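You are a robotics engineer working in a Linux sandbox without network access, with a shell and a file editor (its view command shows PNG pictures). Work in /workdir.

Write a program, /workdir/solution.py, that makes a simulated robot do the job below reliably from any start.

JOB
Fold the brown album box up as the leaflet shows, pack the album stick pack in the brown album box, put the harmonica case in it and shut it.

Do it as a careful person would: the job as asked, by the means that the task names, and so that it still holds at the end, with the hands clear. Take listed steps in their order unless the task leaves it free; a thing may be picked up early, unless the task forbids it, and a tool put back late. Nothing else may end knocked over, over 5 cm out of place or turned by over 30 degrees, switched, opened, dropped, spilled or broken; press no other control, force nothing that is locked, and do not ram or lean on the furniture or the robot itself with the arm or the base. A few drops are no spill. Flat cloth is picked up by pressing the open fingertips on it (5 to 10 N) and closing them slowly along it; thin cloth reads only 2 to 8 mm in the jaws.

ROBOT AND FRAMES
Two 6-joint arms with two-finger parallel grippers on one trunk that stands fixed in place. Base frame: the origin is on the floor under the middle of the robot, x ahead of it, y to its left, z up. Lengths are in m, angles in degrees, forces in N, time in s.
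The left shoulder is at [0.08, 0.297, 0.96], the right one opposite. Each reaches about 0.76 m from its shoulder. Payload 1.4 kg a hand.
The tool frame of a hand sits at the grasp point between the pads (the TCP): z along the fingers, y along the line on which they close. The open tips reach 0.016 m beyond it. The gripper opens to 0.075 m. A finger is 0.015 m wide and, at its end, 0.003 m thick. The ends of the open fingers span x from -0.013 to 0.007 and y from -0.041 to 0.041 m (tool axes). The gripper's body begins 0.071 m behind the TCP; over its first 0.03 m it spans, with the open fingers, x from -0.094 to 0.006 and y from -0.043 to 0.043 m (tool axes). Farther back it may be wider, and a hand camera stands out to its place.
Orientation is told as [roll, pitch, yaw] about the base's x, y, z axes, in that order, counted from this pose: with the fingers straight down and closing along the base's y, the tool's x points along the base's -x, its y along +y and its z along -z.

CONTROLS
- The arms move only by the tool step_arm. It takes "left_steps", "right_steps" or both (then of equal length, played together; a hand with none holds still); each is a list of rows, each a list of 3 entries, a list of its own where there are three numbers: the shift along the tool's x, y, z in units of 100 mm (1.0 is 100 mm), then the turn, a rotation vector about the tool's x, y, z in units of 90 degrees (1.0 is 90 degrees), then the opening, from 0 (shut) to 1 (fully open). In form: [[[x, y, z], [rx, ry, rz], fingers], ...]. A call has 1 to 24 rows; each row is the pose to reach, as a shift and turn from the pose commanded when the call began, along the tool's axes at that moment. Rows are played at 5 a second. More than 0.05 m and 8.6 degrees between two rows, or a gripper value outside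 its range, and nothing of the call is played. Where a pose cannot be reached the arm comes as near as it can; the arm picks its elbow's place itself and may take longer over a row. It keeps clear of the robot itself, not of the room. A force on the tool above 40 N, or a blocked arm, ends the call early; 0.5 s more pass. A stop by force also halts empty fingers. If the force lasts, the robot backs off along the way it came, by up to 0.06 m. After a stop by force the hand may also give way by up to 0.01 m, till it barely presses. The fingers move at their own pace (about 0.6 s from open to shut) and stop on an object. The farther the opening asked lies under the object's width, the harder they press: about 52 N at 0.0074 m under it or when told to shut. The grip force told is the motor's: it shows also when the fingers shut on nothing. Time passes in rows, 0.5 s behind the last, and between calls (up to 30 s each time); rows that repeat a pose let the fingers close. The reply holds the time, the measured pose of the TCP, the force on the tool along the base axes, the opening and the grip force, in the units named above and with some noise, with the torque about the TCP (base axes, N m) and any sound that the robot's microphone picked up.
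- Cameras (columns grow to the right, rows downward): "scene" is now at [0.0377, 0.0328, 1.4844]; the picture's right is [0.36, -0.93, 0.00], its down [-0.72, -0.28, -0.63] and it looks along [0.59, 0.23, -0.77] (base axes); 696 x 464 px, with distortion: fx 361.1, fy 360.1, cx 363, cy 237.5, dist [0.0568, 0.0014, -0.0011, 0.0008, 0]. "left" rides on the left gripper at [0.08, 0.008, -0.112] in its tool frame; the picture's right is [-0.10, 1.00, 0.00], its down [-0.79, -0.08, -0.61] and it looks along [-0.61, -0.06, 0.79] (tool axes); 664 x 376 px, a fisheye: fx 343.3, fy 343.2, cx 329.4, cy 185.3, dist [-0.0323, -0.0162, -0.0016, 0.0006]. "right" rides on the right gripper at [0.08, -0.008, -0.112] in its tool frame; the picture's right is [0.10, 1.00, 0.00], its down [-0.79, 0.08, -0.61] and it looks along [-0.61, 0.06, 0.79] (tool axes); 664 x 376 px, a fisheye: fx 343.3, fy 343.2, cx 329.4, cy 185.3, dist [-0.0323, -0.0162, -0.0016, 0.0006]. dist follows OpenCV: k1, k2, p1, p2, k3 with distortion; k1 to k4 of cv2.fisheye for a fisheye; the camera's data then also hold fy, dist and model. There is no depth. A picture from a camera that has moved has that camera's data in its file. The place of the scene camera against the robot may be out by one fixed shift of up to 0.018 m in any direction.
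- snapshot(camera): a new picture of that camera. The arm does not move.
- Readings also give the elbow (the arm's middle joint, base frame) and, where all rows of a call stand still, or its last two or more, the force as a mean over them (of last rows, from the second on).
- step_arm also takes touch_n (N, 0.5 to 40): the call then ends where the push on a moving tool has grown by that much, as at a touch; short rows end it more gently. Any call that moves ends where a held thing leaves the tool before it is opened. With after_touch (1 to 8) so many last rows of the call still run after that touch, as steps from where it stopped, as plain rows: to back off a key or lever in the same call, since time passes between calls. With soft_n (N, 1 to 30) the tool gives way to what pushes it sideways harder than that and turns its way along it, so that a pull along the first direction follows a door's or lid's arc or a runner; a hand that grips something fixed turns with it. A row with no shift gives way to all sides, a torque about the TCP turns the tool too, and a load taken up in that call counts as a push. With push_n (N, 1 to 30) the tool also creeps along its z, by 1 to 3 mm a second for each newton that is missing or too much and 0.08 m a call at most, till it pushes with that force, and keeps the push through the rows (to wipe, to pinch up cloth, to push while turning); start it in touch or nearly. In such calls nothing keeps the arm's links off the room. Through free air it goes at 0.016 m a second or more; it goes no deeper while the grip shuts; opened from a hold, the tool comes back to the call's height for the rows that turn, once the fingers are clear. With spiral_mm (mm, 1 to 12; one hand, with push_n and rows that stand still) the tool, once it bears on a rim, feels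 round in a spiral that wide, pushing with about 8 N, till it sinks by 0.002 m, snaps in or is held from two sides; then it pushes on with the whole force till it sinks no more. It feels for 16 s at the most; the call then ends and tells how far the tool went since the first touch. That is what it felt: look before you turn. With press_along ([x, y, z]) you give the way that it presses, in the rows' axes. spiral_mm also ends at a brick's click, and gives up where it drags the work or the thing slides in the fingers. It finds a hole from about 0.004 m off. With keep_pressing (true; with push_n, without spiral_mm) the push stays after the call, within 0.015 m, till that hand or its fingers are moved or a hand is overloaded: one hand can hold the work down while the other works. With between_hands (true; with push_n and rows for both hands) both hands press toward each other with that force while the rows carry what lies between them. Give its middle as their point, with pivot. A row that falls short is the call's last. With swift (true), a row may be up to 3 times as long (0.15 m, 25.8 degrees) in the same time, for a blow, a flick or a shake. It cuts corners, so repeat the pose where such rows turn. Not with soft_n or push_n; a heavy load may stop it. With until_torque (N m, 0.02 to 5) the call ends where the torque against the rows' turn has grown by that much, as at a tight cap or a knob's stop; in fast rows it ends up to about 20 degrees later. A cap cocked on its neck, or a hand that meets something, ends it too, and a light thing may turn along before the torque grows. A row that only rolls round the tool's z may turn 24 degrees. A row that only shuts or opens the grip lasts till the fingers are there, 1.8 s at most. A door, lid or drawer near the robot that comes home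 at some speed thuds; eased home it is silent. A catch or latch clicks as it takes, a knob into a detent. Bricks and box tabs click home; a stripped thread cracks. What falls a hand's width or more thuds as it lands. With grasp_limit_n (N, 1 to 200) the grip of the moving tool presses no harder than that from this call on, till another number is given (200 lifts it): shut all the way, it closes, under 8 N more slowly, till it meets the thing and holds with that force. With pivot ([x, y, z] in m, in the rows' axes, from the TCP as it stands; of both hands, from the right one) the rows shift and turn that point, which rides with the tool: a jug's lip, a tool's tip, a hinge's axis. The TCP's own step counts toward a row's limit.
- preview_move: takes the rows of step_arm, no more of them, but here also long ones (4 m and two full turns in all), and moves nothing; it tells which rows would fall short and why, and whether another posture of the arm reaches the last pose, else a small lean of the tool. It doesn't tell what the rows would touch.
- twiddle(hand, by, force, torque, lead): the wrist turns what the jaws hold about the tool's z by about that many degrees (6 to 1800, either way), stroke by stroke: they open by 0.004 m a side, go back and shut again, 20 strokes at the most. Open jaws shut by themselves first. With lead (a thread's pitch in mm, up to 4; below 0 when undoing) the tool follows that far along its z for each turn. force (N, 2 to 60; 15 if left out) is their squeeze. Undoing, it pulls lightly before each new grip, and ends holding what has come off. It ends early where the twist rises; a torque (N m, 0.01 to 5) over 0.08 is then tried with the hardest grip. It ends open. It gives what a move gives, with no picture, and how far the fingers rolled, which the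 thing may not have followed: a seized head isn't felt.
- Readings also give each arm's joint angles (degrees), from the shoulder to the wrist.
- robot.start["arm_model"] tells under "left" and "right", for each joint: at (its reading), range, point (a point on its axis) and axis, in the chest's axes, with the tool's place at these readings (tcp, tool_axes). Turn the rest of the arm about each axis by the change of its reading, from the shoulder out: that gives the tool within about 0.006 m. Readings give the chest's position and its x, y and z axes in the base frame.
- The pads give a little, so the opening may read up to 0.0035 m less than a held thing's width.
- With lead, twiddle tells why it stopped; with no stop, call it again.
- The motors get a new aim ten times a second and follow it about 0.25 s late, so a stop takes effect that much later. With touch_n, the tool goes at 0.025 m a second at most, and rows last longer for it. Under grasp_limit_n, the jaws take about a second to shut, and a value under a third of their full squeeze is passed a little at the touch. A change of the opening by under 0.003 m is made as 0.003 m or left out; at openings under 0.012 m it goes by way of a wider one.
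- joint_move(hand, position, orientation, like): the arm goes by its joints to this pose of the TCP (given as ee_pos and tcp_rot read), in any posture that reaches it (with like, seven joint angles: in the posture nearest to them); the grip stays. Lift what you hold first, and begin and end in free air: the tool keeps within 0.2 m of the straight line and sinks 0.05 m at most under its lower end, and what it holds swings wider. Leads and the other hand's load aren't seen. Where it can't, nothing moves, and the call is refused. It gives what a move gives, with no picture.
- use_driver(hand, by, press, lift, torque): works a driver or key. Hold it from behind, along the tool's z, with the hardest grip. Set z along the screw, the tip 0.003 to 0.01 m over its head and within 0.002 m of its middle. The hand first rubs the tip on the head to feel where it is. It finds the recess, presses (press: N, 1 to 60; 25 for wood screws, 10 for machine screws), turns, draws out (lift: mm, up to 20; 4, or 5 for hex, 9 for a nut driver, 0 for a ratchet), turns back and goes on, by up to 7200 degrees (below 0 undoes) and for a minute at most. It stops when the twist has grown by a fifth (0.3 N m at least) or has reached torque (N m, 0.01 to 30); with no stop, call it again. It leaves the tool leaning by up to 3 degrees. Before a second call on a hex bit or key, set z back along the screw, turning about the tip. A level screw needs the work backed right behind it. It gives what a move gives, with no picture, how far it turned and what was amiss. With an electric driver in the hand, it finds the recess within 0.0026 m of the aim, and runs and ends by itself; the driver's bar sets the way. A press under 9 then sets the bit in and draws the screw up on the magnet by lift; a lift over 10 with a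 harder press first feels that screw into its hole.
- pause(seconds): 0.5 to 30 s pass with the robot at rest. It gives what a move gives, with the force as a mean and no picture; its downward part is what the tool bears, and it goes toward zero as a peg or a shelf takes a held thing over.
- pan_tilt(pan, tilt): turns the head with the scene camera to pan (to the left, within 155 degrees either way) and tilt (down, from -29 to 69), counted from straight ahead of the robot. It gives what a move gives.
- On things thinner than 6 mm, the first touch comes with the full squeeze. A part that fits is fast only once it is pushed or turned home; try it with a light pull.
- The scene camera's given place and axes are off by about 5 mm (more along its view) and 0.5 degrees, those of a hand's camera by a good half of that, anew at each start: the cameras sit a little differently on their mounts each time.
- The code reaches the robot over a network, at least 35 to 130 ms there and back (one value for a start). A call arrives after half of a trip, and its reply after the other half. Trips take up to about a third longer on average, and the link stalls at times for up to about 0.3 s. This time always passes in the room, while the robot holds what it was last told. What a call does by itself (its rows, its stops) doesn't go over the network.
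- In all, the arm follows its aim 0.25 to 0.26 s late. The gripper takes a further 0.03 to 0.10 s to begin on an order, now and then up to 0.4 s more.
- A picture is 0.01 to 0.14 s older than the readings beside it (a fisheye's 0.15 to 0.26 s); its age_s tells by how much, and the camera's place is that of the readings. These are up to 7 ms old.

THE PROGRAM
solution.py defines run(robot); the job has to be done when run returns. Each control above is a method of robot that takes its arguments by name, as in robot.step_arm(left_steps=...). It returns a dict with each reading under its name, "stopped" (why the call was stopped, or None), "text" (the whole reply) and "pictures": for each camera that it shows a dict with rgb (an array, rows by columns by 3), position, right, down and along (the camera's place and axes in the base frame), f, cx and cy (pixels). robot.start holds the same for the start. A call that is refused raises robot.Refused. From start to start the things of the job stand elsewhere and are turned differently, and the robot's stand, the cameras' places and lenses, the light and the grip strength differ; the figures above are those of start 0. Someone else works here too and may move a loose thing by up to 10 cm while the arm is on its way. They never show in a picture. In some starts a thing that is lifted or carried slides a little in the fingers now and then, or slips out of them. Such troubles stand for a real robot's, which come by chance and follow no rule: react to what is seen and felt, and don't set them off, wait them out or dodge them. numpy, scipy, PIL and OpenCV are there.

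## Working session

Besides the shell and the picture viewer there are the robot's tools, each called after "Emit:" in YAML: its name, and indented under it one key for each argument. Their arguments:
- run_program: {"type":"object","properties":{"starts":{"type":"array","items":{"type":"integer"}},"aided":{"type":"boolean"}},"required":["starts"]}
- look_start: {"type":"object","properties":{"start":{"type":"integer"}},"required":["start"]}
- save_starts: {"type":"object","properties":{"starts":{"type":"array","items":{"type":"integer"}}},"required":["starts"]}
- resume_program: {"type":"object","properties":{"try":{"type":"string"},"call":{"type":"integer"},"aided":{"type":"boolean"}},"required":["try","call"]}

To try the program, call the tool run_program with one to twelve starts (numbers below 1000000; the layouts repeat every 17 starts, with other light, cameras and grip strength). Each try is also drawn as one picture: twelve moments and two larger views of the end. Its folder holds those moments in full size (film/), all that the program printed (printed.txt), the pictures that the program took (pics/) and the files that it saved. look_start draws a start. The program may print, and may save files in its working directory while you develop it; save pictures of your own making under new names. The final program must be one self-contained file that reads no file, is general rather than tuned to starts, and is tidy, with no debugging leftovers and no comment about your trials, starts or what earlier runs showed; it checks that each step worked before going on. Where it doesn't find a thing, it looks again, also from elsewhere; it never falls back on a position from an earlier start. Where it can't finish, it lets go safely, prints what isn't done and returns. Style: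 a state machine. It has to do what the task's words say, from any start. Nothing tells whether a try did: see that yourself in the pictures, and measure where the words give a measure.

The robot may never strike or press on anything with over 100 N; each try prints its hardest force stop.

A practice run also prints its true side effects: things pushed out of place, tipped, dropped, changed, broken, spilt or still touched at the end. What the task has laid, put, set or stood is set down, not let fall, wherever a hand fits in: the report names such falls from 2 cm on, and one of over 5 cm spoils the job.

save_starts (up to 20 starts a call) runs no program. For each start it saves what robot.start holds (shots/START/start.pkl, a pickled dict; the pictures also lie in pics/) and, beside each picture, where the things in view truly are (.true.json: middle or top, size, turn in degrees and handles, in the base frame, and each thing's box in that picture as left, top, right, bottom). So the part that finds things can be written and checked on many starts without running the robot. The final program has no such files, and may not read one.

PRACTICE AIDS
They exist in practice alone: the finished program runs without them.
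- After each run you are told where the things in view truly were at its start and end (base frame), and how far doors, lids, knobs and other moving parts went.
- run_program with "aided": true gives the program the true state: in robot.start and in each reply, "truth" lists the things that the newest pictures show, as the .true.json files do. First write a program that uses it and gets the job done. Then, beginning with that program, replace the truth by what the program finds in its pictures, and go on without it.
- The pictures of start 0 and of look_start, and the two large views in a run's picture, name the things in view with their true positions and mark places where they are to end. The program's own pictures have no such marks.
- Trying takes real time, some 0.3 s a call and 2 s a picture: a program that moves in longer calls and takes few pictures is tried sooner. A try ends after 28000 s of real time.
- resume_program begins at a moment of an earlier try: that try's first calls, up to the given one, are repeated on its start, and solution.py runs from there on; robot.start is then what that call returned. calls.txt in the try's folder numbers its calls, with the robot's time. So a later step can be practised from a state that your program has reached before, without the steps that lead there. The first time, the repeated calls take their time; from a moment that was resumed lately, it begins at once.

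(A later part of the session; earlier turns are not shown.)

Emit:
run_program:
  starts: [10,13]
  aided: true

```text
start 10: the program ran to its end; ended at 217 s after 147 calls; force stops 0; side effects: none; picture: runs/020_start10/film.png
truly, at the start (base frame, m): brown album box middle [0.396, 0.147, 0.741], turned 2.0 degrees; album stick pack middle [0.41, -0.117, 0.749], turned -62.0 degrees; brown album box inside top [0.396, 0.149, 0.743], turned 2.0 degrees; harmonica case middle [0.539, -0.065, 0.751], turned 98.0 degrees; brown album box back wall middle [0.393, 0.253, 0.741], turned to -0.0 degrees (shut 90.0, open 0.0); brown album box left side middle [0.275, 0.144, 0.741], turned to 0.0 degrees (shut 90.0, open 0.0); brown album box left back ear middle [0.272, 0.249, 0.741], turned to 0.0 degrees (shut 90.0, open 0.0); brown album box front wall middle [0.399, 0.041, 0.741], turned to -0.0 degrees (shut 90.0, open 0.0); brown album box lid middle [0.39, 0.354, 0.741], turned to 0.0 degrees (shut 90.0, open 0.0); brown album box left front ear middle [0.278, 0.036, 0.741], turned to -0.0 degrees (shut 90.0, open 0.0); brown album box left lid wing middle [0.279, 0.354, 0.741], turned to 0.0 degrees (shut 90.0, open 0.0); brown album box right side middle [0.517, 0.15, 0.741], turned to 0.0 degrees (shut 90.0, open 0.0); brown album box right back ear middle [0.514, 0.256, 0.741], turned to 0.0 degrees (shut 90.0, open 0.0); brown album box wall top middle [0.4, 0.013, 0.741], turned to -0.0 degrees (shut 90.0, open 0.0); brown album box inner wall middle [0.401, -0.015, 0.741], turned to 0.0 degrees (shut 90.0, open 0.0); brown album box right lid wing middle [0.501, 0.36, 0.741], turned to 0.0 degrees (shut 90.0, open 0.0)
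truly, at the end (base frame, m): brown album box middle [0.327, 0.186, 0.741], turned -8.0 degrees; album stick pack middle [0.41, -0.117, 0.749], turned -62.0 degrees; brown album box inside top [0.327, 0.187, 0.743], turned -8.0 degrees; harmonica case middle [0.552, -0.067, 0.751], turned 84.0 degrees; brown album box left lid wing middle [0.245, 0.409, 0.742], turned to 0.2 degrees (shut 90.0, open 0.0); brown album box lid flap middle [0.367, 0.487, 0.742], turned to 0.0 degrees (shut 90.0, open 0.0); brown album box lid middle [0.354, 0.391, 0.741], turned to 0.0 degrees (shut 90.0, open 0.0); brown album box left back ear middle [0.222, 0.306, 0.748], turned to 0.2 degrees (shut 90.0, open 0.0); brown album box back wall middle [0.341, 0.291, 0.741], turned to -0.0 degrees (shut 90.0, open 0.0); brown album box right lid wing middle [0.465, 0.38, 0.742], turned to 1.0 degrees (shut 90.0, open 0.0); brown album box left side middle [0.208, 0.202, 0.748], turned to 15.6 degrees (shut 90.0, open 0.0); desk mat middle [0.194, -0.844, 0.751], turned 180.0 degrees; brown album box right back ear middle [0.46, 0.275, 0.747], turned to 0.1 degrees (shut 90.0, open 0.0)
truly, parts that move: brown album box back wall turns from 90 (shut) to 0 (open) degrees: -0 at the start, -0 to 1.3 on the way, -0 at the end; brown album box left side turns from 90 (shut) to 0 (open) degrees: 0 at the start, 0 to 38.9 on the way, 15.6 at the end; brown album box left back ear turns from 90 (shut) to 0 (open) degrees: 0 at the start, 0 to 0.3 on the way, 0.2 at the end; brown album box front wall turns from 90 (shut) to 0 (open) degrees: -0 at the start, -0 to 0.3 on the way, 0 at the end; brown album box lid turns from 90 (shut) to 0 (open) degrees: 0 at the start, -0.2 to 0 on the way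, 0 at the end; brown album box left front ear turns from 90 (shut) to 0 (open) degrees: -0 at the start, -0.1 to -0 on the way, -0.1 at the end; brown album box left lid wing turns from 90 (shut) to 0 (open) degrees: 0 at the start, 0 to 0.2 on the way, 0.2 at the end; brown album box right side turns from 90 (shut) to 0 (open) degrees: 0 at the start, 0 to 16.6 on the way, 11.8 at the end

start 13: the program ran to its end; ended at 207 s after 147 calls; force stops 0; side effects: none; picture: runs/020_start13/film.png
truly, at the start (base frame, m): brown album box middle [0.414, 0.234, 0.741], turned 37.0 degrees; album stick pack middle [0.547, 0.004, 0.749], turned 61.0 degrees; brown album box inside top [0.413, 0.235, 0.743], turned 37.0 degrees; harmonica case middle [0.652, 0.072, 0.751], turned -22.0 degrees; brown album box back wall middle [0.35, 0.318, 0.741], turned to -0.0 degrees (shut 90.0, open 0.0); brown album box left back ear middle [0.254, 0.244, 0.741], turned to 0.0 degrees (shut 90.0, open 0.0); brown album box left side middle [0.318, 0.16, 0.741], turned to 0.0 degrees (shut 90.0, open 0.0); brown album box lid middle [0.289, 0.399, 0.741], turned to 0.0 degrees (shut 90.0, open 0.0); brown album box left lid wing middle [0.199, 0.334, 0.741], turned to 0.0 degrees (shut 90.0, open 0.0); brown album box right back ear middle [0.446, 0.391, 0.741], turned to 0.0 degrees (shut 90.0, open 0.0); brown album box right side middle [0.511, 0.307, 0.741], turned to 0.0 degrees (shut 90.0, open 0.0); brown album box right lid wing middle [0.375, 0.468, 0.741], turned to 0.0 degrees (shut 90.0, open 0.0); brown album box front wall middle [0.479, 0.149, 0.741], turned to -0.0 degrees (shut 90.0, open 0.0); brown album box left front ear middle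 [0.383, 0.075, 0.741], turned to -0.0 degrees (shut 90.0, open 0.0); brown album box lid flap middle [0.23, 0.475, 0.741], turned to 0.0 degrees (shut 90.0, open 0.0); brown album box wall top middle [0.496, 0.127, 0.741], turned to -0.0 degrees (shut 90.0, open 0.0)
truly, at the end (base frame, m): brown album box middle [0.322, 0.176, 0.742], turned 28.0 degrees; album stick pack middle [0.547, 0.004, 0.749], turned 61.0 degrees; brown album box inside top [0.322, 0.177, 0.743], turned 28.0 degrees; harmonica case middle [0.652, 0.072, 0.751], turned -22.0 degrees; brown album box lid flap middle [0.18, 0.444, 0.742], turned to 0.0 degrees (shut 90.0, open 0.0); brown album box right lid wing middle [0.322, 0.414, 0.742], turned to 0.1 degrees (shut 90.0, open 0.0); brown album box lid middle [0.225, 0.359, 0.741], turned to 0.0 degrees (shut 90.0, open 0.0); brown album box left lid wing middle [0.126, 0.31, 0.742], turned to 0.1 degrees (shut 90.0, open 0.0); brown album box right back ear middle [0.379, 0.325, 0.749], turned to 0.3 degrees (shut 90.0, open 0.0); brown album box back wall middle [0.273, 0.27, 0.742], turned to -0.0 degrees (shut 90.0, open 0.0); album box leaflet middle [0.565, 0.46, 0.873], turned -45.0 degrees; brown album box left back ear middle [0.167, 0.213, 0.747], turned to 0.2 degrees (shut 90.0, open 0.0); teal band t-shirt middle [0.112, 0.846, 0.776], its own corners (two of the hem, then the upper outer ends) [[0.053, 0.899, 0.745], [0.109, 0.853, 0.745], [0.077, 0.741, 0.745], [0.127, 0.939, 0.745]], the middle of its top edge [0.155, 0.77, 0.749], 21% lying open; shirt basket middle [0.103, 0.841, 0.785], turned -135.0 degrees; brown album box right side middle [0.428, 0.232, 0.749], turned to 17.5 degrees (shut 90.0, open 0.0)
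truly, parts that move: brown album box back wall turns from 90 (shut) to 0 (open) degrees: -0 at the start, -0 to 0.1 on the way, -0 at the end; brown album box left back ear turns from 90 (shut) to 0 (open) degrees: 0 at the start, 0 to 0.2 on the way, 0.2 at the end; brown album box left side turns from 90 (shut) to 0 (open) degrees: 0 at the start, 0 to 36.8 on the way, 13.4 at the end; brown album box lid turns from 90 (shut) to 0 (open) degrees: 0 at the start, -0.1 to 0 on the way, 0 at the end; brown album box left lid wing turns from 90 (shut) to 0 (open) degrees: 0 at the start, 0 to 0.1 on the way, 0.1 at the end; brown album box right back ear turns from 90 (shut) to 0 (open) degrees: 0 at the start, 0 to 0.3 on the way, 0.3 at the end; brown album box right side turns from 90 (shut) to 0 (open) degrees: 0 at the start, 0 to 31.8 on the way, 17.5 at the end; brown album box right lid wing turns from 90 (shut) to 0 (open) degrees: 0 at the start, 0 to 0.1 on the way, 0.1 at the end
```

```bash
cd /workdir/runs; cat 020_start13/log.txt | cut -c1-130 | head -70
```

```text
dragged [403.5 214.   37. ]  box(410,219,36,z0,t0)
side L room 41 -1 0
26   squeezed B[-15.  -1.] A[51. -3.] th -2 w 66 g 15 box(408,217,36,z0,t0)
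27   tilted B[-21.   0.] A[21. 17.] th 21 w 45 g 0 sL=3 box(414,220,36,z0,t0)
29 stroke 0 B[-18.  37.] A[57. 37.] th 0 w 75 g 0 sL=3 box(414,220,36,z0,t0)
34   squeezed B[-15.  -1.] A[51. -3.] th -2 w 66 g 14 sL=3 box(413,218,36,z0,t0)
35   tilted B[-17.   1.] A[24. 17.] th 22 w 45 g 0 sL=6 box(417,219,36,z0,t0)
37 stroke 1 B[-18.  36.] A[56. 36.] th -0 w 75 g 0 sL=6 box(417,219,36,z0,t0)
42   squeezed B[-15.  -1.] A[50. -3.] th -2 w 66 g 15 sL=6 box(415,217,35,z0,t0)
43   tilted B[-18.   0.] A[38. 23.] th 22 w 61 g 9 sL=37 box(421,220,35,z0,t0)
45 stroke 2 B[-18.  35.] A[57. 35.] th 0 w 75 g 0 sL=14 box(421,220,35,z0,t0)
49   down B[-5.  1.] A[56.  1.] th 0 w 61 g 0 sL=14 box(421,220,35,z0,t0)
50   scoop to 33 B[13. 12.] A[50. 12.] th -0 w 37 g 0 sL=14 box(419,218,35,z0,t0)
51   scoop to 61 B[21. 30.] A[21. 30.] th 0 w 0 g 4 sL=14 box(420,219,35,z1,t0)
52   scoop to 90 B[ 1. 35.] A[ 1. 35.] th -0 w 0 g 35 sL=14 box(420,219,35,z1,t0)
53   tilted B[-17.  34.] A[-17.  34.] th 19 w 0 g 35 sL=14 box(420,219,35,z1,t0)
54 stroke 3 B[-14.  61.] A[41. 61.] th 0 w 55 g 0 sL=14 box(420,219,35,z1,t0)
58   down B[-4.  0.] A[56.  0.] th -0 w 60 g 0 sL=14 box(420,219,35,z0,t0)
59   scoop to 33 B[23. 13.] A[44. 13.] th 0 w 21 g 0 sL=14 box(421,219,35,z0,t0)
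60   scoop to 61 B[21. 29.] A[23. 29.] th 0 w 3 g 0 sL=14 box(421,219,35,z0,t0)
61   scoop to 90 B[ 2. 35.] A[ 2. 35.] th 0 w 0 g 46 sL=14 box(421,219,35,z0,t0)
62   tilted B[-16.  33.] A[-16.  33.] th 19 w 0 g 46 sL=14 box(421,219,35,z0,t0)
63 stroke 4 B[-14.  61.] A[40. 61.] th -0 w 55 g 0 sL=14 box(421,219,35,z0,t0)
67   down B[-3.  0.] A[58.  0.] th 0 w 60 g 0 sL=14 box(421,219,35,z0,t0)
68   scoop to 33 B[23. 13.] A[47. 13.] th 0 w 24 g 0 sL=14 box(419,218,35,z1,t0)
69   scoop to 61 B[22. 29.] A[24. 29.] th 1 w 3 g 0 sL=14 box(419,218,35,z1,t0)
70   scoop to 90 B[ 2. 36.] A[ 2. 36.] th 1 w 0 g 46 sL=14 box(419,218,35,z1,t0)
71   tilted B[-16.  33.] A[-16.  33.] th 19 w 0 g 46 sL=14 box(419,218,35,z1,t0)
72 stroke 5 B[-14.  61.] A[41. 61.] th -0 w 55 g 0 sL=14 box(419,218,35,z1,t0)
76   down B[-3.  0.] A[57.  0.] th 0 w 60 g 0 sL=14 box(419,218,35,z0,t0)
77   scoop to 33 B[15. 12.] A[48. 12.] th -1 w 33 g 0 sL=13 box(419,217,35,z0,t0)
78   scoop to 61 B[20. 29.] A[22. 29.] th -0 w 2 g 0 sL=13 box(420,219,35,z0,t0)
79   scoop to 90 B[ 0. 36.] A[ 0. 36.] th -0 w 0 g 46 sL=13 box(420,219,35,z0,t0)
80   tilted B[-17.  33.] A[-17.  33.] th 20 w 0 g 46 sL=13 box(420,219,35,z0,t0)
81 stroke 6 B[-14.  61.] A[41. 61.] th -0 w 55 g 0 sL=13 box(420,219,35,z0,t0)
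side R room 34 1 0
88   squeezed B[-20.  -3.] A[48. -5.] th -2 w 68 g 18 box(421,219,35,z0,t0)
89   tilted B[-28.  -2.] A[32. 20.] th 21 w 63 g 10 sR=31 box(414,214,35,z0,t0)
91 stroke 0 B[-21.  36.] A[54. 36.] th -0 w 75 g 0 sR=10 box(414,214,35,z0,t0)
96   squeezed B[-20.  -3.] A[47. -6.] th -2 w 67 g 14 sR=11 box(415,215,35,z0,t0)
97   tilted B[-21.  -2.] A[22. 15.] th 22 w 46 g 3 sR=32 box(397,205,34,z0,t0)
99 stroke 1 B[-20.  37.] A[55. 37.] th 0 w 75 g 0 sR=18 box(394,203,33,z1,t0)
103   down B[-9. -1.] A[51. -2.] th -1 w 60 g 1 sR=18 box(394,203,33,z0,t0)
104   scoop to 36 B[ 8. 11.] A[44. 11.] th -1 w 36 g 0 sR=18 box(393,202,33,z0,t0)
105   scoop to 63 B[ 7. 20.] A[16. 20.] th -2 w 8 g 0 sR=17 box(376,196,32,z1,t0)
106   scoop to 90 B[-6. 27.] A[-6. 27.] th -1 w 1 g 0 sR=17 box(376,196,32,z1,t0)
107   tilted B[-19.  26.] A[-19.  26.] th 18 w 1 g 0 sR=17 box(376,196,32,z1,t0)
108 stroke 2 B[-16.  59.] A[40. 59.] th -0 w 55 g 0 sR=17 box(376,196,32,z1,t0)
112   down B[-10.  -1.] A[49. -2.] th -1 w 59 g 0 sR=17 box(376,196,32,z0,t0)
113   scoop to 35 B[9. 9.] A[42.  9.] th -1 w 33 g 0 sR=18 box(373,194,32,z0,t0)
114   scoop to 63 B[ 9. 21.] A[17. 21.] th -2 w 8 g 0 sR=17 box(362,190,31,z1,t0)
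115   scoop to 90 B[-5. 28.] A[-5. 28.] th -2 w 0 g 46 sR=17 box(362,190,31,z1,t0)
116   tilted B[-18.  28.] A[-18.  28.] th 18 w 0 g 46 sR=17 box(362,190,31,z1,t0)
117 stroke 3 B[-15.  59.] A[40. 59.] th -0 w 55 g 0 sR=17 box(362,190,31,z1,t0)
121   down B[-10.  -1.] A[49. -2.] th -1 w 59 g 0 sR=17 box(362,190,31,z0,t0)
122   scoop to 36 B[10.  9.] A[43.  9.] th -1 w 33 g 0 sR=18 box(359,189,31,z0,t0)
123   scoop to 63 B[10. 21.] A[17. 21.] th -1 w 8 g 0 sR=17 box(347,185,30,z0,t0)
124   scoop to 90 B[-4. 28.] A[-4. 28.] th -1 w 0 g 46 sR=17 box(347,185,30,z0,t0)
125   tilted B[-19.  28.] A[-19.  28.] th 18 w 0 g 46 sR=17 box(347,185,30,z0,t0)
126 stroke 4 B[-15.  61.] A[40. 60.] th -0 w 55 g 0 sR=17 box(347,185,30,z0,t0)
130   down B[-8. -1.] A[51. -2.] th -1 w 59 g 0 sR=17 box(347,185,30,z0,t0)
131   scoop to 35 B[10.  9.] A[42.  8.] th -1 w 33 g 0 sR=18 box(344,183,29,z0,t0)
132   scoop to 63 B[ 8. 22.] A[15. 22.] th -2 w 7 g 0 sR=17 box(332,180,29,z0,t0)
133   scoop to 90 B[-5. 29.] A[-5. 29.] th -1 w 0 g 46 sR=17 box(332,180,29,z0,t0)
134   tilted B[-18.  27.] A[-18.  27.] th 18 w 0 g 46 sR=17 box(332,180,29,z0,t0)
135 stroke 5 B[-14.  61.] A[41. 61.] th 0 w 55 g 0 sR=17 box(332,180,29,z0,t0)
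139   down B[-7. -1.] A[52. -1.] th -1 w 59 g 0 sR=17 box(332,180,29,z0,t0)
140   scoop to 35 B[9. 8.] A[42.  7.] th -1 w 33 g 0 sR=18 box(327,178,28,z0,t0)
141   scoop to 63 B[12. 23.] A[19. 23.] th -1 w 7 g 0 sR=18 box(322,176,28,z1,t0)
142   scoop to 90 B[-3. 30.] A[-3. 30.] th -1 w 0 g 46 sR=18 box(322,176,28,z1,t0)
```

```bash
cd /workdir/dev; python3 - <<'E'
s=open('f1.py').read()
a=s.index('def lift('); b=s.index('def iron(')
s=s[:a]+'''def lift(arm, grip, angle, top):
    reach = grip.edge(angle)[0]
    arm.glide(grip.toe((reach + 7, 8 + grip.edge(angle)[1]), -4.5, WIDE), grip.toe((reach + 7, 5), -4.5, WIDE))
    arm.glide(grip.toe((reach + 7, -1.5), -4.5, WIDE, press=2.5), grip.toe((reach - 2, -1.5), -4.5, WIDE, press=2, inward=1), speed=0.02); rep('  nudged')
    now = grip.measure(arm.here(grip.toe((0, 0), 0, WIDE).point).at)[0]
    grip.origin = grip.origin + grip.out * min(0, now - reach) / 1000
    depth = WIDE - max(now, reach)
    last = grip.heel(depth, -3.5, WIDE, press=3, twist=0.12)
    angles = np.arange(angle, 100.0)
    x, z = grip.edge(angles) + [[depth + 3], [-1.5]]
    overlap = max(0.0, z[0] + 3)
    spans = np.sqrt(x * x + z * z - overlap ** 2)
    tilts = (np.arctan2(z, x) - np.arctan2(overlap, spans)) / RAD
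    way = [grip.heel(depth, -2.3, WIDE, press=20, twist=0.2),
           grip.heel(depth, -2.3, spans[0] - 3, press=20, twist=0.2, inward=4, squeeze=15)]
    arm.glide(*way, dwell=4, start=last, grasp_limit_n=13); rep('  squeezed')
    rise = [grip.heel(depth, t, np.interp(t, tilts[:tilts.argmax()], spans[:tilts.argmax()]) - 3, press=22, inward=4, squeeze=10)
            for t in np.linspace(-2.3, top, 4)[1:]]
    arm.glide(*rise, start=way[-1], spin=45); rep('  tilted')
    loose = grip.heel(depth, top, WIDE, press=6)
    arm.glide(loose, dwell=2, start=rise[-1])
    arm.glide(grip.heel(depth, 0, WIDE, press=1), grip.heel(depth, 0, WIDE, 35), start=loose)


def scoop(arm, grip, angle, top):
    reach, height = grip.edge(angle)
    bite, middle = height, 0.62 * grip.length * cos(angle)
    gap = 2 * (reach + 7 - middle)
    arm.glide(grip.pose((middle, 35), 0, -3, gap), grip.pose((middle, 10), 0, -3, gap))
    last = grip.pose((middle, 1), 0, -3, gap, press=4)
    arm.glide(last, speed=0.02); rep('  down')
    last = grip.pose((middle, 1), 0, -3, gap / 2, press=4, squeeze=WIDE)
    arm.glide(last, start=last, dwell=7, grasp_limit_n=20); rep('  shut')
    for part in np.array_split(np.linspace(angle + 12, 90, 9), 3):
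        way = []
        for a in part:
            x, z = grip.edge(a)
            gap = bite * cos(a) / sin(a) + 3 / sin(a)
            way.append(grip.toe((x, z - bite), 0, gap, press=4, squeeze=WIDE))
        arm.glide(*way, start=last, speed=0.02); last = way[-1]; rep('  scoop to %.0f' % a)
    r = grip.length - bite
    way = [grip.pose((-r * sin(t), r * cos(t)), 0, t, 3, press=2, squeeze=3) for t in (0, top / 2, top)]
    arm.glide(*way, start=last); rep('  tilted')
    back = [grip.pose((-r * sin(t), r * cos(t)), 0, t, 3, squeeze=3) for t in (top / 2, 0)]
    arm.glide(*back, grip.pose((10, r + 3), 0, 0, 45), grip.pose((14, 62), 0, 0, 55), start=way[-1], speed=0.04)


'''+s[b:]
open('f1.py','w').write(s)
s=open('f1t.py').read()
s=s.replace("range(7)","range(6)").replace("    for c in ('side L', 'side R'): fold(rig, 'left', c, 0, 92)","    for c, al in ((('wing R', 12), ('flap', 0)) if b.box[2] < 10 else (('side L', 0), ('side R', 0))): fold(rig, 'left', c, al, 92)").replace("[400, 170, 5.]","[420, 150, 0.]")
open('f1t.py','w').write(s)
E
./mk.sh xp.py f1.py f1t.py; python3 mock.py 10 2>&1 | tail -5
```

```text
mock 10 time 161 calls 122
```

Emit:
run_program:
  starts: [10,13]
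  aided: true

```text
start 10: the program ran to its end; ended at 170 s after 106 calls; force stops 0; side effects: none; picture: runs/021_start10/film.png
truly, at the start (base frame, m): brown album box middle [0.396, 0.147, 0.741], turned 2.0 degrees; album stick pack middle [0.41, -0.117, 0.749], turned -62.0 degrees; brown album box inside top [0.396, 0.149, 0.743], turned 2.0 degrees; harmonica case middle [0.539, -0.065, 0.751], turned 98.0 degrees; brown album box back wall middle [0.393, 0.253, 0.741], turned to -0.0 degrees (shut 90.0, open 0.0); brown album box left side middle [0.275, 0.144, 0.741], turned to 0.0 degrees (shut 90.0, open 0.0); brown album box left back ear middle [0.272, 0.249, 0.741], turned to 0.0 degrees (shut 90.0, open 0.0); brown album box front wall middle [0.399, 0.041, 0.741], turned to -0.0 degrees (shut 90.0, open 0.0); brown album box lid middle [0.39, 0.354, 0.741], turned to 0.0 degrees (shut 90.0, open 0.0); brown album box left front ear middle [0.278, 0.036, 0.741], turned to -0.0 degrees (shut 90.0, open 0.0); brown album box left lid wing middle [0.279, 0.354, 0.741], turned to 0.0 degrees (shut 90.0, open 0.0); brown album box right side middle [0.517, 0.15, 0.741], turned to 0.0 degrees (shut 90.0, open 0.0); brown album box right back ear middle [0.514, 0.256, 0.741], turned to 0.0 degrees (shut 90.0, open 0.0); brown album box wall top middle [0.4, 0.013, 0.741], turned to -0.0 degrees (shut 90.0, open 0.0); brown album box inner wall middle [0.401, -0.015, 0.741], turned to 0.0 degrees (shut 90.0, open 0.0); brown album box right lid wing middle [0.501, 0.36, 0.741], turned to 0.0 degrees (shut 90.0, open 0.0)
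truly, at the end (base frame, m): brown album box middle [0.398, 0.14, 0.742], turned 6.0 degrees; album stick pack middle [0.41, -0.117, 0.749], turned -62.0 degrees; brown album box inside top [0.397, 0.142, 0.743], turned 6.0 degrees; harmonica case middle [0.539, -0.065, 0.751], turned 98.0 degrees; brown album box lid flap middle [0.367, 0.422, 0.762], turned to 89.5 degrees (shut 90.0, open 0.0); brown album box left lid wing middle [0.265, 0.337, 0.742], turned to 0.6 degrees (shut 90.0, open 0.0); brown album box lid middle [0.375, 0.346, 0.741], turned to 0.0 degrees (shut 90.0, open 0.0); brown album box right lid wing middle [0.471, 0.36, 0.76], turned to 75.5 degrees (shut 90.0, open 0.0); brown album box left back ear middle [0.266, 0.232, 0.742], turned to 0.2 degrees (shut 90.0, open 0.0); desk mat middle [0.194, -0.844, 0.751], turned 180.0 degrees; brown album box back wall middle [0.386, 0.246, 0.742], turned to -0.0 degrees (shut 90.0, open 0.0)
truly, parts that move: brown album box back wall turns from 90 (shut) to 0 (open) degrees: -0 at the start, -0.1 to -0 on the way, -0 at the end; brown album box left side turns from 90 (shut) to 0 (open) degrees: 0 at the start, 0 to 0.4 on the way, 0.3 at the end; brown album box left back ear turns from 90 (shut) to 0 (open) degrees: 0 at the start, 0 to 0.2 on the way, 0.2 at the end; brown album box front wall turns from 90 (shut) to 0 (open) degrees: -0 at the start, -0 to -0 on the way, 0 at the end; brown album box lid turns from 90 (shut) to 0 (open) degrees: 0 at the start, 0 to 0.1 on the way, 0 at the end; brown album box left front ear turns from 90 (shut) to 0 (open) degrees: -0 at the start, -0 to -0 on the way, -0 at the end; brown album box left lid wing turns from 90 (shut) to 0 (open) degrees: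 0 at the start, 0 to 0.6 on the way, 0.6 at the end; brown album box right side turns from 90 (shut) to 0 (open) degrees: 0 at the start, 0 to 0.2 on the way, 0.2 at the end

start 13: the program ran to its end; ended at 195 s after 118 calls; force stops 0; side effects: none; picture: runs/021_start13/film.png
truly, at the start (base frame, m): brown album box middle [0.414, 0.234, 0.741], turned 37.0 degrees; album stick pack middle [0.547, 0.004, 0.749], turned 61.0 degrees; brown album box inside top [0.413, 0.235, 0.743], turned 37.0 degrees; harmonica case middle [0.652, 0.072, 0.751], turned -22.0 degrees; brown album box back wall middle [0.35, 0.318, 0.741], turned to -0.0 degrees (shut 90.0, open 0.0); brown album box left back ear middle [0.254, 0.244, 0.741], turned to 0.0 degrees (shut 90.0, open 0.0); brown album box left side middle [0.318, 0.16, 0.741], turned to 0.0 degrees (shut 90.0, open 0.0); brown album box lid middle [0.289, 0.399, 0.741], turned to 0.0 degrees (shut 90.0, open 0.0); brown album box left lid wing middle [0.199, 0.334, 0.741], turned to 0.0 degrees (shut 90.0, open 0.0); brown album box right back ear middle [0.446, 0.391, 0.741], turned to 0.0 degrees (shut 90.0, open 0.0); brown album box right side middle [0.511, 0.307, 0.741], turned to 0.0 degrees (shut 90.0, open 0.0); brown album box right lid wing middle [0.375, 0.468, 0.741], turned to 0.0 degrees (shut 90.0, open 0.0); brown album box front wall middle [0.479, 0.149, 0.741], turned to -0.0 degrees (shut 90.0, open 0.0); brown album box left front ear middle [0.383, 0.075, 0.741], turned to -0.0 degrees (shut 90.0, open 0.0); brown album box lid flap middle [0.23, 0.475, 0.741], turned to 0.0 degrees (shut 90.0, open 0.0); brown album box wall top middle [0.496, 0.127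, 0.741], turned to -0.0 degrees (shut 90.0, open 0.0)
truly, at the end (base frame, m): brown album box middle [0.409, 0.212, 0.741], turned 37.0 degrees; album stick pack middle [0.547, 0.004, 0.749], turned 61.0 degrees; brown album box inside top [0.408, 0.213, 0.743], turned 37.0 degrees; harmonica case middle [0.652, 0.072, 0.751], turned -22.0 degrees; brown album box lid flap middle [0.228, 0.455, 0.741], turned to 0.0 degrees (shut 90.0, open 0.0); brown album box lid middle [0.285, 0.378, 0.742], turned to -0.0 degrees (shut 90.0, open 0.0); brown album box right lid wing middle [0.372, 0.447, 0.742], turned to 0.7 degrees (shut 90.0, open 0.0); brown album box left lid wing middle [0.195, 0.314, 0.742], turned to 0.4 degrees (shut 90.0, open 0.0); brown album box right back ear middle [0.433, 0.361, 0.763], turned to 0.3 degrees (shut 90.0, open 0.0); brown album box back wall middle [0.346, 0.297, 0.742], turned to 0.0 degrees (shut 90.0, open 0.0); brown album box left back ear middle [0.259, 0.231, 0.763], turned to 0.0 degrees (shut 90.0, open 0.0); album box leaflet middle [0.571, 0.464, 0.873], turned -47.0 degrees; teal band t-shirt middle [0.112, 0.846, 0.776], its own corners (two of the hem, then the upper outer ends) [[0.053, 0.899, 0.745], [0.109, 0.853, 0.745], [0.077, 0.741, 0.745], [0.127, 0.939, 0.745]], the middle of its top edge [0.155, 0.77, 0.749], 21% lying open; shirt basket middle [0.103, 0.841, 0.785], turned -135.0 degrees; brown album box right side middle [0.496, 0.277, 0.763], turned to 59.9 degrees (shut 90.0, open 0.0)
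truly, parts that move: brown album box back wall turns from 90 (shut) to 0 (open) degrees: -0 at the start, -0.2 to 0.2 on the way, 0 at the end; brown album box left back ear turns from 90 (shut) to 0 (open) degrees: 0 at the start, 0 to 0.1 on the way, 0 at the end; brown album box left side turns from 90 (shut) to 0 (open) degrees: 0 at the start, 0 to 118.5 on the way, 60 at the end; brown album box lid turns from 90 (shut) to 0 (open) degrees: 0 at the start, -0.1 to 0.1 on the way, -0 at the end; brown album box left lid wing turns from 90 (shut) to 0 (open) degrees: 0 at the start, 0 to 0.4 on the way, 0.4 at the end; brown album box right back ear turns from 90 (shut) to 0 (open) degrees: 0 at the start, 0 to 0.4 on the way, 0.3 at the end; brown album box right side turns from 90 (shut) to 0 (open) degrees: 0 at the start, -0.3 to 110.8 on the way, 59.9 at the end; brown album box right lid wing turns from 90 (shut) to 0 (open) degrees: 0 at the start, 0 to 0.7 on the way, 0.7 at the end
```

```bash
cd /workdir/runs; cat 021_start13/log.txt | cut -c1-130 | head -50; cat 021_start10/log.txt | cut -c1-130 | head -50
```

```text
dragged [403.5 214.   37. ]  box(409,219,36,z0,t0)
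side L room 41 -1 0
25   nudged B[-24.   4.] A[51. -2.] th -4 w 75 g 0 box(409,219,36,z0,t0)
26   squeezed B[-24.  -1.] A[48. -4.] th -2 w 72 g 8 box(409,219,36,z0,t0)
27   tilted B[-21.   0.] A[40. 26.] th 23 w 67 g 8 sL=37 box(409,219,36,z0,t0)
29 stroke 0 B[-26.  37.] A[49. 37.] th -0 w 75 g 0 sL=13 box(409,219,36,z0,t0)
33   down B[6. 1.] A[57. -1.] th -3 w 52 g 0 sL=12 box(409,219,36,z0,t0)
34   shut B[15.  2.] A[50.  0.] th -3 w 35 g 17 sL=12 box(407,217,36,z0,t0)
35   scoop to 41 B[23. 17.] A[40. 17.] th 0 w 17 g 10 sL=31 box(412,220,37,z1,t0)
36   scoop to 66 B[11. 28.] A[24. 28.] th 0 w 13 g 17 sL=34 box(422,227,37,z4,t2)
37   scoop to 90 B[-3. 34.] A[ 9. 34.] th 0 w 12 g 18 sL=37 box(432,235,38,z7,t3)
38   tilted B[-18.  33.] A[-8. 37.] th 20 w 12 g 17 sL=60 box(438,238,38,z2,t1)
39 stroke 1 B[-14.  61.] A[41. 61.] th 0 w 55 g 0 sL=27 box(435,237,38,z1,t0)
43   down B[4. 2.] A[52. -1.] th -3 w 48 g 0 sL=26 box(435,237,38,z0,t0)
44   shut B[12.  5.] A[44.  3.] th -3 w 32 g 17 sL=30 box(434,235,38,z0,t0)
45   scoop to 52 B[13. 18.] A[29. 18.] th -0 w 17 g 14 sL=54 box(436,238,38,z0,t0)
46   scoop to 71 B[ 3. 28.] A[ 6. 28.] th -2 w 2 g 60 sL=87 box(435,234,38,z0,t0)
47   scoop to 90 B[ 2. 27.] A[ 4. 27.] th 0 w 3 g 20 sL=89 box(435,234,38,z0,t0)
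48   tilted B[-10.  26.] A[-8. 27.] th 20 w 3 g 20 sL=109 box(437,236,38,z1,t0)
49 stroke 2 B[-14.  61.] A[41. 61.] th -0 w 55 g 0 sL=54 box(440,240,39,z1,t0)
54   ironed d 36 goal 152 gap 22 B[-29.   1.] A[-5. 10.] th 22 w 26 g 2 sL=111 box(441,241,39,z0,t0)
55 stroke 3 B[-34.  60.] A[41. 61.] th 0 w 75 g 0 sL=57 box(441,242,40,z0,t0)
60   ironed d 39 goal 156 gap 22 B[-33.   0.] A[-6. 11.] th 22 w 29 g 4 sL=118 box(441,241,39,z0,t0)
61 stroke 4 B[-38.  60.] A[37. 61.] th 0 w 75 g 0 sL=60 box(443,242,40,z0,t0)
66   ironed d 40 goal 158 gap 21 B[-32.   0.] A[-7. 10.] th 22 w 27 g 4 sL=116 box(444,244,40,z0,t0)
67 stroke 5 B[-39.  60.] A[36. 60.] th 0 w 75 g 0 sL=61 box(444,244,40,z0,t0)
side R room 30 1 0
73   nudged B[-29.   7.] A[46.  1.] th -5 w 75 g 0 box(444,244,40,z1,t0)
74   squeezed B[-18.  -3.] A[43. -3.] th -0 w 61 g 4 box(442,242,40,z0,t0)
75   tilted B[-19.  -2.] A[35. 21.] th 23 w 60 g 0 box(442,242,40,z0,t0)
77 stroke 0 B[-26.  36.] A[49. 35.] th -0 w 75 g 0 box(439,240,40,z0,t0)
81   nudged B[-26.   3.] A[49. -2.] th -5 w 75 g 0 box(439,240,40,z0,t0)
82   squeezed B[-26.  -3.] A[48. -5.] th -2 w 74 g 10 box(440,240,40,z0,t0)
83   tilted B[-26.  -2.] A[29. 20.] th 22 w 59 g 0 sR=10 box(440,240,40,z0,t0)
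85 stroke 1 B[-26.  35.] A[49. 35.] th -0 w 75 g 0 sR=10 box(440,240,40,z0,t0)
89   nudged B[-25.   4.] A[49. -2.] th -5 w 75 g 0 sR=10 box(440,240,40,z0,t0)
90   squeezed B[-26.  -3.] A[46. -5.] th -2 w 72 g 15 sR=10 box(440,240,40,z0,t0)
91   tilted B[-26.  -3.] A[35. 22.] th 23 w 66 g 8 sR=45 box(440,240,40,z0,t0)
93 stroke 2 B[-25.  36.] A[50. 36.] th -0 w 75 g 0 sR=19 box(439,239,40,z0,t0)
97   down B[-2. -0.] A[49. -4.] th -4 w 51 g 0 sR=19 box(439,239,40,z0,t0)
98   shut B[13.  4.] A[44.  3.] th -3 w 31 g 16 sR=26 box(439,240,40,z0,t0)
99   scoop to 45 B[16. 16.] A[35. 16.] th -1 w 19 g 15 sR=44 box(438,239,40,z0,t0)
100   scoop to 68 B[ 7. 22.] A[20. 22.] th -1 w 13 g 16 sR=54 box(431,235,39,z0,t0)
101   scoop to 90 B[-6. 31.] A[-3. 31.] th -1 w 3 g 38 sR=88 box(434,236,39,z1,t0)
102   tilted B[-18.  30.] A[-15.  31.] th 19 w 3 g 20 sR=108 box(433,236,39,z1,t0)
103 stroke 3 B[-15.  61.] A[40. 61.] th -0 w 55 g 0 sR=53 box(432,232,38,z1,t0)
108   ironed d 40 goal 158 gap 21 B[-35.  -0.] A[-8. 11.] th 22 w 30 g 3 sR=111 box(429,229,38,z0,t0)
109 stroke 4 B[-39.  62.] A[36. 62.] th -0 w 75 g 0 sR=57 box(423,224,38,z0,t0)
114   ironed d 42 goal 161 gap 20 B[-35.  -0.] A[-15.   8.] th 22 w 21 g 2 sR=110 box(413,216,37,z0,t0)
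115 stroke 5 B[-41.  61.] A[34. 61.] th 0 w 75 g 0 sR=60 box(409,212,37,z0,t0)
dragged [420. 150.   0.]  box(413,149,2,z0,t0)
wing R room 38 -1 0
25   nudged B[-26.   3.] A[48. -1.] th -3 w 75 g 0 box(413,149,2,z0,t0)
26   squeezed B[-27.  -1.] A[39. -3.] th -2 w 66 g 15 box(413,149,2,z1,t0)
27   tilted B[-28.  -1.] A[23. 20.] th 22 w 55 g 0 wR=7 box(413,149,2,z1,t0)
29 stroke 0 B[-26.  36.] A[49. 36.] th 0 w 75 g 0 wR=7 box(413,149,2,z1,t0)
33   nudged B[-30.   4.] A[45. -1.] th -3 w 75 g 0 wR=7 box(413,149,2,z1,t0)
34   squeezed B[-30.  -1.] A[39. -3.] th -2 w 69 g 9 wR=8 box(414,149,2,z1,t0)
35   tilted B[-28.   0.] A[26. 24.] th 24 w 58 g 7 wR=45 box(412,149,2,z1,t0)
37 stroke 1 B[-31.  35.] A[44. 35.] th -0 w 75 g 0 wR=19 box(408,147,3,z1,t0)
41   down B[0. 2.] A[45. -1.] th -3 w 45 g 0 wR=19 box(408,147,3,z1,t0)
  STOP 42 step_arm stopped in row 1 (left hand): the held thing left the tool; the commanded pose is now the measured one
42   shut B[11.  7.] A[37.  5.] th -3 w 26 g 9 wR=28 box(408,148,3,z1,t0)
43   scoop to 46 B[13. 14.] A[30. 14.] th 0 w 17 g 16 wR=44 box(408,147,3,z1,t0)
44   scoop to 68 B[ 9. 20.] A[21. 20.] th 0 w 12 g 15 wR=55 box(405,146,4,z1,t0)
45   scoop to 90 B[-2. 27.] A[ 0. 27.] th -0 w 2 g 23 wR=89 box(407,146,4,z1,t0)
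46   tilted B[-11.  25.] A[-9. 26.] th 20 w 2 g 24 wR=109 box(407,146,4,z1,t0)
47 stroke 2 B[-13.  56.] A[42. 56.] th 0 w 55 g 0 wR=54 box(404,146,4,z1,t0)
52   ironed d 41 goal 167 gap 15 B[-35.   1.] A[-9. 12.] th 23 w 27 g 3 wR=114 box(403,145,5,z1,t0)
53 stroke 3 B[-40.  58.] A[35. 58.] th -0 w 74 g 0 wR=59 box(401,145,5,z1,t0)
58   ironed d 49 goal 167 gap 18 B[-43.   2.] A[-18.  12.] th 23 w 28 g 1 wR=133 box(399,144,6,z1,t0)
59 stroke 4 B[-48.  56.] A[27. 56.] th 0 w 75 g 0 wR=67 box(397,143,7,z1,t0)
64   ironed d 48 goal 167 gap 18 B[-41.   2.] A[-19.  11.] th 22 w 24 g 2 wR=151 box(397,144,7,z1,t0)
65 stroke 5 B[-47.  57.] A[28. 57.] th 0 w 75 g 0 wR=76 box(397,144,7,z1,t0)
flap room 53 1 0
71   nudged B[-29.   5.] A[46.  0.] th -4 w 75 g 0 box(397,144,7,z1,t0)
72   squeezed B[-27.   1.] A[43. -1.] th -2 w 70 g 12 box(397,145,7,z1,t0)
73   tilted B[-21.   2.] A[34. 27.] th 24 w 60 g 9 flap=42 box(397,145,7,z1,t0)
75 stroke 0 B[-29.  36.] A[46. 36.] th 0 w 75 g 0 flap=17 box(397,144,7,z1,t0)
79   down B[1. 2.] A[49. -0.] th -3 w 48 g 0 flap=17 box(397,144,7,z1,t0)
80   shut B[15.  6.] A[43.  4.] th -3 w 27 g 16 flap=24 box(397,147,7,z1,t0)
81   scoop to 44 B[19. 16.] A[35. 16.] th -0 w 16 g 14 flap=43 box(397,146,7,z1,t0)
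82   scoop to 67 B[ 9. 26.] A[16. 25.] th -1 w 8 g 19 flap=64 box(397,139,7,z1,t0)
83   scoop to 90 B[-1. 30.] A[ 1. 30.] th -1 w 2 g 23 flap=87 box(397,140,7,z1,t0)
84   tilted B[-13.  28.] A[-11.  29.] th 20 w 2 g 22 flap=108 box(397,139,6,z1,t0)
85 stroke 1 B[-14.  62.] A[42. 62.] th -0 w 56 g 0 flap=54 box(398,138,6,z0,t0)
90   ironed d 42 goal 167 gap 15 B[-35.   2.] A[-19.   8.] th 22 w 17 g 1 flap=161 box(398,138,6,z1,t0)
91 stroke 2 B[-41.  60.] A[34. 60.] th 0 w 75 g 0 flap=80 box(398,138,6,z1,t0)
96   ironed d 48 goal 167 gap 18 B[-44.   2.] A[-25.   9.] th 20 w 20 g 0 flap=165 box(398,139,6,z1,t0)
97 stroke 3 B[-48.  60.] A[27. 60.] th -0 w 75 g 0 flap=85 box(398,139,6,z1,t0)
102   ironed d 50 goal 167 gap 19 B[-46.   2.] A[-28.   9.] th 21 w 19 g 0 flap=166 box(398,140,6,z1,t0)
103 stroke 4 B[-49.  60.] A[26. 60.] th 0 w 75 g 0 flap=90 box(398,140,6,z1,t0)
flap=90 wR=76 box(398,140,6,z1,t0)
```

```bash
cd /workdir/dev; head -5 ../runs/021_start13/calls.txt; tail -2 ../runs/021_start13/calls.txt; python3 - <<'E'
s=open('f1.py').read()
s=s.replace("arm.glide(*way, dwell=4, start=last, grasp_limit_n=13)","arm.glide(*way, dwell=4, start=last, grasp_limit_n=17)")
a=s.index('    for part in np.array_split'); b=s.index('    r = grip.length - bite')
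s=s[:a]+'''    way = []
    for a in np.linspace(angle + 12, 90, 9):
        x, z = grip.edge(a)
        way.append(grip.toe((x, z - bite), 0, bite * cos(a) / sin(a) + 3 / sin(a), press=3, squeeze=10))
    arm.glide(*way, start=last, speed=0.025, grasp_limit_n=200); last = way[-1]; rep('  scooped')
'''+s[b:]
s=s[:s.index('def iron(')]+'''def iron(arm, grip, angle, top, goal):
    depth, last = stand(arm, grip, angle)
    foot = np.array([-depth - 3, 1.5])
    if depth * cos(top) < grip.length:
        goal = min(goal, 88 + top + np.arcsin(depth * cos(top) / grip.length) / RAD)
    way = [grip.heel(depth, -2.3, WIDE, press=18)]
    for a in np.append(np.arange(angle, goal - 5, 10), goal):
        tilt = np.clip((a - angle) * 0.6, 0, top)
        x, z = grip.edge(a) - foot
        span = x * cos(tilt) + z * sin(tilt)
        if a > 90 + tilt:
            x, z = grip.edge(a) * (1 - 9 / grip.length) - foot
            tilt = min(tilt, np.arctan2(z, x) / RAD)
            span = ((depth + 3) * sin(a) + 1.5 * cos(a) + 1.5) / sin(a - tilt)
        way.append(grip.heel(depth, tilt, span - 3, press=19, squeeze=0.7))
    arm.glide(*way, start=last, dwell=2, grasp_limit_n=200); rep('  ironed d %.0f goal %.0f gap %.0f th %.0f' % (depth, goal, span - 3, tilt))
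    away = [grip.heel(depth, tilt, span - 3 + (WIDE - span + 3) * k / 4, press=12) for k in range(1, 5)]
    arm.glide(*away, grip.heel(depth, 0, WIDE, press=2), grip.heel(depth, 0, WIDE, 60), start=way[-1])


class Ear:
    """A hand that takes an ear from above and swings it about its upright crease."""

    def __init__(self, frames, crease, flip):
        parent, point, out, _ = PANELS[crease]
        R, offset = (part[NAMES.index(parent)] for part in frames)
        self.out = R @ (*out, 0)
        self.axis = np.cross(self.out, R[:, 2])
        self.up = self.axis * np.sign(self.axis[2])
        self.origin = offset + R @ (np.sign(point[0]) * 130, point[1], THICK / 2) / 1000
        self.flip = flip

    def pose(self, angle, gap, up=0, squeeze=0):
        out = rot(self.axis * angle) @ self.out
        R = np.array([self.flip * out, np.cross(-self.up, self.flip * out), -self.up]).T
        return Pose(self.origin + (out * (30 + 4 * self.flip) + self.up * up) / 1000, R, gap / 1000, aim=max(gap - squeeze, 0) / 1000)


def swing(arm, ear, angle, goal, rest):
    arm.glide(ear.pose(angle, 30, 35), ear.pose(angle, 30), dwell=1)
    held = ear.pose(angle, 3, squeeze=3)
    arm.glide(held, dwell=2, grasp_limit_n=200); rep('  held')
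    way = [ear.pose(a, 3, squeeze=3) for a in np.linspace(angle, goal, 12)]
    arm.glide(*way[:6], start=held, spin=40); rep('  half')
    arm.glide(*way[6:], start=way[5], spin=40); rep('  swung')
    arm.glide(*[ear.pose(a, 3, squeeze=3) for a in np.linspace(goal, rest, 6)], start=way[-1], spin=40); rep('  back')
    arm.glide(ear.pose(rest, 20), ear.pose(rest, 20), ear.pose(rest, 20, 50))
'''
open('f1.py','w').write(s)
s=open('f1t.py').read()
s=s.replace("range(6)","range(8)").replace("if angle < 11: lift(arm, g, angle, top + 3)","if angle < 14: lift(arm, g, angle, 21)").replace("def fold(rig, hand, crease, along, want, top=20)","def fold(rig, hand, crease, along, want, top=28)")
s=s[:s.index('def run(')]+'''
def save(rig, tag):
    b = rig.belief; P('CHECKPOINT', tag, rig.n, tstate(rig.reply))
    pickle.dump((b.x, b.cov, b.mount, rig.off, rig.n, dict(SEEN), [{k: v for k, v in vars(a).items() if k != 'rig'} for a in rig.arms.values()]), open('state_%s.pkl' % tag, 'wb'))
def restore(robot, blob):
    import base64
    x, cov, mount, off, n, seen, arms = pickle.loads(base64.b64decode(blob)); rig = Rig.__new__(Rig); rig.robot = robot; rig.reply = robot.start
    b = rig.belief = Belief(dict(robot.start, pictures={h: dict(right=EX, down=EY, along=EZ, position=EX) for h in ROOT})); b.x, b.cov, b.mount, rig.off, rig.n = x, cov, mount, off, n; SEEN.update(seen)
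    rig.arms = {h: Arm(h, rig) for h in ROOT}
    for a, d in zip(rig.arms.values(), arms): vars(a).update(d)
    return rig, b
def ear(rig, hand, crease, goal=150):
    b = rig.belief; arm = rig.arms[hand]; CUR.update(rig=rig, arm=arm, crease=crease, grip=None); angle = b.angles()[crease]
    room, flip = max((min(joint_room(hand, q.tcp, q.R) for q in (Ear(b.frames(), crease, f).pose(t, 3) for t in np.linspace(angle, goal, 12))), f) for f in (1, -1)); P(crease, 'room %.0f' % room, flip)
    arm.jump(Ear(b.frames(), crease, flip).pose(angle, 75, 70)); rig.call('pause', seconds=0.5)
    b.loosen(b.part['box'], [3, 3, 1.5]); look(rig, hand, True); rig.off = b.box - truepose(things(rig.reply['truth']))
    swing(arm, Ear(b.frames(), crease, flip), angle, goal, goal - 70); mirror(rig, True); rep('let go')
'''
open('f1t.py','w').write(s)
E
cat > r1.py <<'E'
def run(robot):
    rig, b = setup(robot); mirror(rig, True)
    drag(rig, 'left', (0, 0), np.array([415, 165, 5.]) if b.box[2] < 10 else b.box + [-10, -30, 0])
    for c in ('side L', 'side R'): fold(rig, 'left', c, 0, 93)
    save(rig, 'sides')
    for c in ('front ear L', 'front ear R', 'back ear L', 'back ear R'): ear(rig, 'left', c)
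    save(rig, 'ears')
    park(rig, 'left'); rig.view('scene'); P(tstate(rig.reply))
E
cat > embed.py <<'E'
import sys,glob,base64
run=sorted(glob.glob('/workdir/runs/%s*'%sys.argv[1]))[-1]
open('/workdir/dev/st.py','w').write('BLOB = %r\n'%base64.b64encode(open(f'{run}/state_{sys.argv[2]}.pkl','rb').read()))
E
./mk.sh xp.py f1.py f1t.py r1.py; python3 mock.py 13 2>&1 | tail -5
```

```text
1 0.8 s joint_move
2 1.6 s joint_move
3 2.8 s joint_move
4 3.6 s joint_move
5 4.7 s pause
117 194.4 s joint_move
118 194.5 s snapshot
MOCK: out of reach 192 left -5.9 [ -4.  61. 145. -94.  38. -61.]
MOCK: out of reach 193 left -12.8 [  23.   83.  101.  -95.   94. -131.]
MOCK: out of reach 194 left -1.2 [ 14.  71. 108. -89.  90.  -0.]
MOCK: out of reach 197 left -13.0 [  13.   73.  112. -101.   91.  -15.]
mock 13 time 335 calls 200
```

Emit:
run_program:
  starts: [13]
  aided: true

```text
start 13: the program crashed; ended at 235 s after 142 calls; force stops 1, the hardest at 40 N; side effects: none; picture: runs/022_start13/film.png
truly, at the start (base frame, m): brown album box middle [0.414, 0.234, 0.741], turned 37.0 degrees; album stick pack middle [0.547, 0.004, 0.749], turned 61.0 degrees; brown album box inside top [0.413, 0.235, 0.743], turned 37.0 degrees; harmonica case middle [0.652, 0.072, 0.751], turned -22.0 degrees; brown album box back wall middle [0.35, 0.318, 0.741], turned to -0.0 degrees (shut 90.0, open 0.0); brown album box left back ear middle [0.254, 0.244, 0.741], turned to 0.0 degrees (shut 90.0, open 0.0); brown album box left side middle [0.318, 0.16, 0.741], turned to 0.0 degrees (shut 90.0, open 0.0); brown album box lid middle [0.289, 0.399, 0.741], turned to 0.0 degrees (shut 90.0, open 0.0); brown album box left lid wing middle [0.199,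 0.334, 0.741], turned to 0.0 degrees (shut 90.0, open 0.0); brown album box right back ear middle [0.446, 0.391, 0.741], turned to 0.0 degrees (shut 90.0, open 0.0); brown album box right side middle [0.511, 0.307, 0.741], turned to 0.0 degrees (shut 90.0, open 0.0); brown album box right lid wing middle [0.375, 0.468, 0.741], turned to 0.0 degrees (shut 90.0, open 0.0); brown album box front wall middle [0.479, 0.149, 0.741], turned to -0.0 degrees (shut 90.0, open 0.0); brown album box left front ear middle [0.383, 0.075, 0.741], turned to -0.0 degrees (shut 90.0, open 0.0); brown album box lid flap middle [0.23, 0.475, 0.741], turned to 0.0 degrees (shut 90.0, open 0.0); brown album box wall top middle [0.496, 0.127, 0.741], turned to -0.0 degrees (shut 90.0, open 0.0)
truly, at the end (base frame, m): brown album box middle [0.346, 0.191, 0.741], turned 41.0 degrees; album stick pack middle [0.547, 0.004, 0.749], turned 61.0 degrees; brown album box inside top [0.345, 0.192, 0.743], turned 41.0 degrees; harmonica case middle [0.652, 0.072, 0.751], turned -22.0 degrees; brown album box left front ear middle [0.348, 0.074, 0.771], turned to 66.4 degrees (shut 90.0, open 0.0); brown album box left side middle [0.269, 0.124, 0.766], turned to 79.0 degrees (shut 90.0, open 0.0); brown album box front wall middle [0.415, 0.111, 0.742], turned to 0.2 degrees (shut 90.0, open 0.0); brown album box wall top middle [0.434, 0.09, 0.742], turned to -0.2 degrees (shut 90.0, open 0.0); brown album box inner wall middle [0.452, 0.069, 0.742], turned to -0.1 degrees (shut 90.0, open 0.0); brown album box right front ear middle [0.492, 0.175, 0.766], turned to 0.1 degrees (shut 90.0, open 0.0); brown album box left back ear middle [0.2, 0.204, 0.766], turned to 0.1 degrees (shut 90.0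, open 0.0); brown album box right side middle [0.421, 0.257, 0.766], turned to 81.8 degrees (shut 90.0, open 0.0); brown album box back wall middle [0.276, 0.271, 0.741], turned to -0.0 degrees (shut 90.0, open 0.0); brown album box right back ear middle [0.352, 0.336, 0.766], turned to 0.1 degrees (shut 90.0, open 0.0); brown album box lid middle [0.21, 0.347, 0.741], turned to 0.0 degrees (shut 90.0, open 0.0); brown album box right lid wing middle [0.291, 0.422, 0.742], turned to 0.2 degrees (shut 90.0, open 0.0)
truly, parts that move: brown album box back wall turns from 90 (shut) to 0 (open) degrees: -0 at the start, -0 to 0.6 on the way, -0 at the end; brown album box left back ear turns from 90 (shut) to 0 (open) degrees: 0 at the start, -8.6 to 0.3 on the way, 0.1 at the end; brown album box left side turns from 90 (shut) to 0 (open) degrees: 0 at the start, 0 to 140.6 on the way, 79 at the end; brown album box lid turns from 90 (shut) to 0 (open) degrees: 0 at the start, -0.2 to 0 on the way, 0 at the end; brown album box left lid wing turns from 90 (shut) to 0 (open) degrees: 0 at the start, 0 to 0.4 on the way, 0.4 at the end; brown album box right back ear turns from 90 (shut) to 0 (open) degrees: 0 at the start, -9.8 to 0.6 on the way, 0.1 at the end; brown album box right side turns from 90 (shut) to 0 (open) degrees: 0 at the start, 0 to 141.1 on the way, 81.8 at the end; brown album box right lid wing turns from 90 (shut) to 0 (open) degrees: 0 at the start, 0 to 0.2 on the way, 0.2 at the end
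Traceback (most recent call last):
  File "solution.py", line 950, in run
    for c in ('front ear L', 'front ear R', 'back ear L', 'back ear R'): ear(rig, 'left', c)
                                                                         ~~~^^^^^^^^^^^^^^^^
  File "solution.py", line 942, in ear
    arm.jump(Ear(b.frames(), crease, flip).pose(angle, 75, 70)); rig.call('pause', seconds=0.5)
    ~~~~~~~~^^^^^^^^^^^^^^^^^^^^^^^^^^^^^^^^^^^^^^^^^^^^^^^^^^^
  File "solution.py", line 640, in jump
    self.rig.call("joint_move", hand=self.hand, position=p.tolist(), orientation=to_rpy(R).tolist())
    ~~~~~~~~~~~~~^^^^^^^^^^^^^^^^^^^^^^^^^^^^^^^^^^^^^^^^^^^^^^^^^^^^^^^^^^^^^^^^^^^^^^^^^^^^^^^^^^^
  File "solution.py", line 708, in _counted
    self.n = getattr(self, 'n', 0) + 1; r = _call(self, control, **k)
                                            ~~~~~^^^^^^^^^^^^^^^^^^^^
  File "solution.py", line 658, in call
    self.reply = {**self.reply, **getattr(self.robot, control)(**arguments)}
                                  ~~~~~~~~~~~~~~~~~~~~~~~~~~~~^^^^^^^^^^^^^
Refused: it found no way there; nothing moved
```

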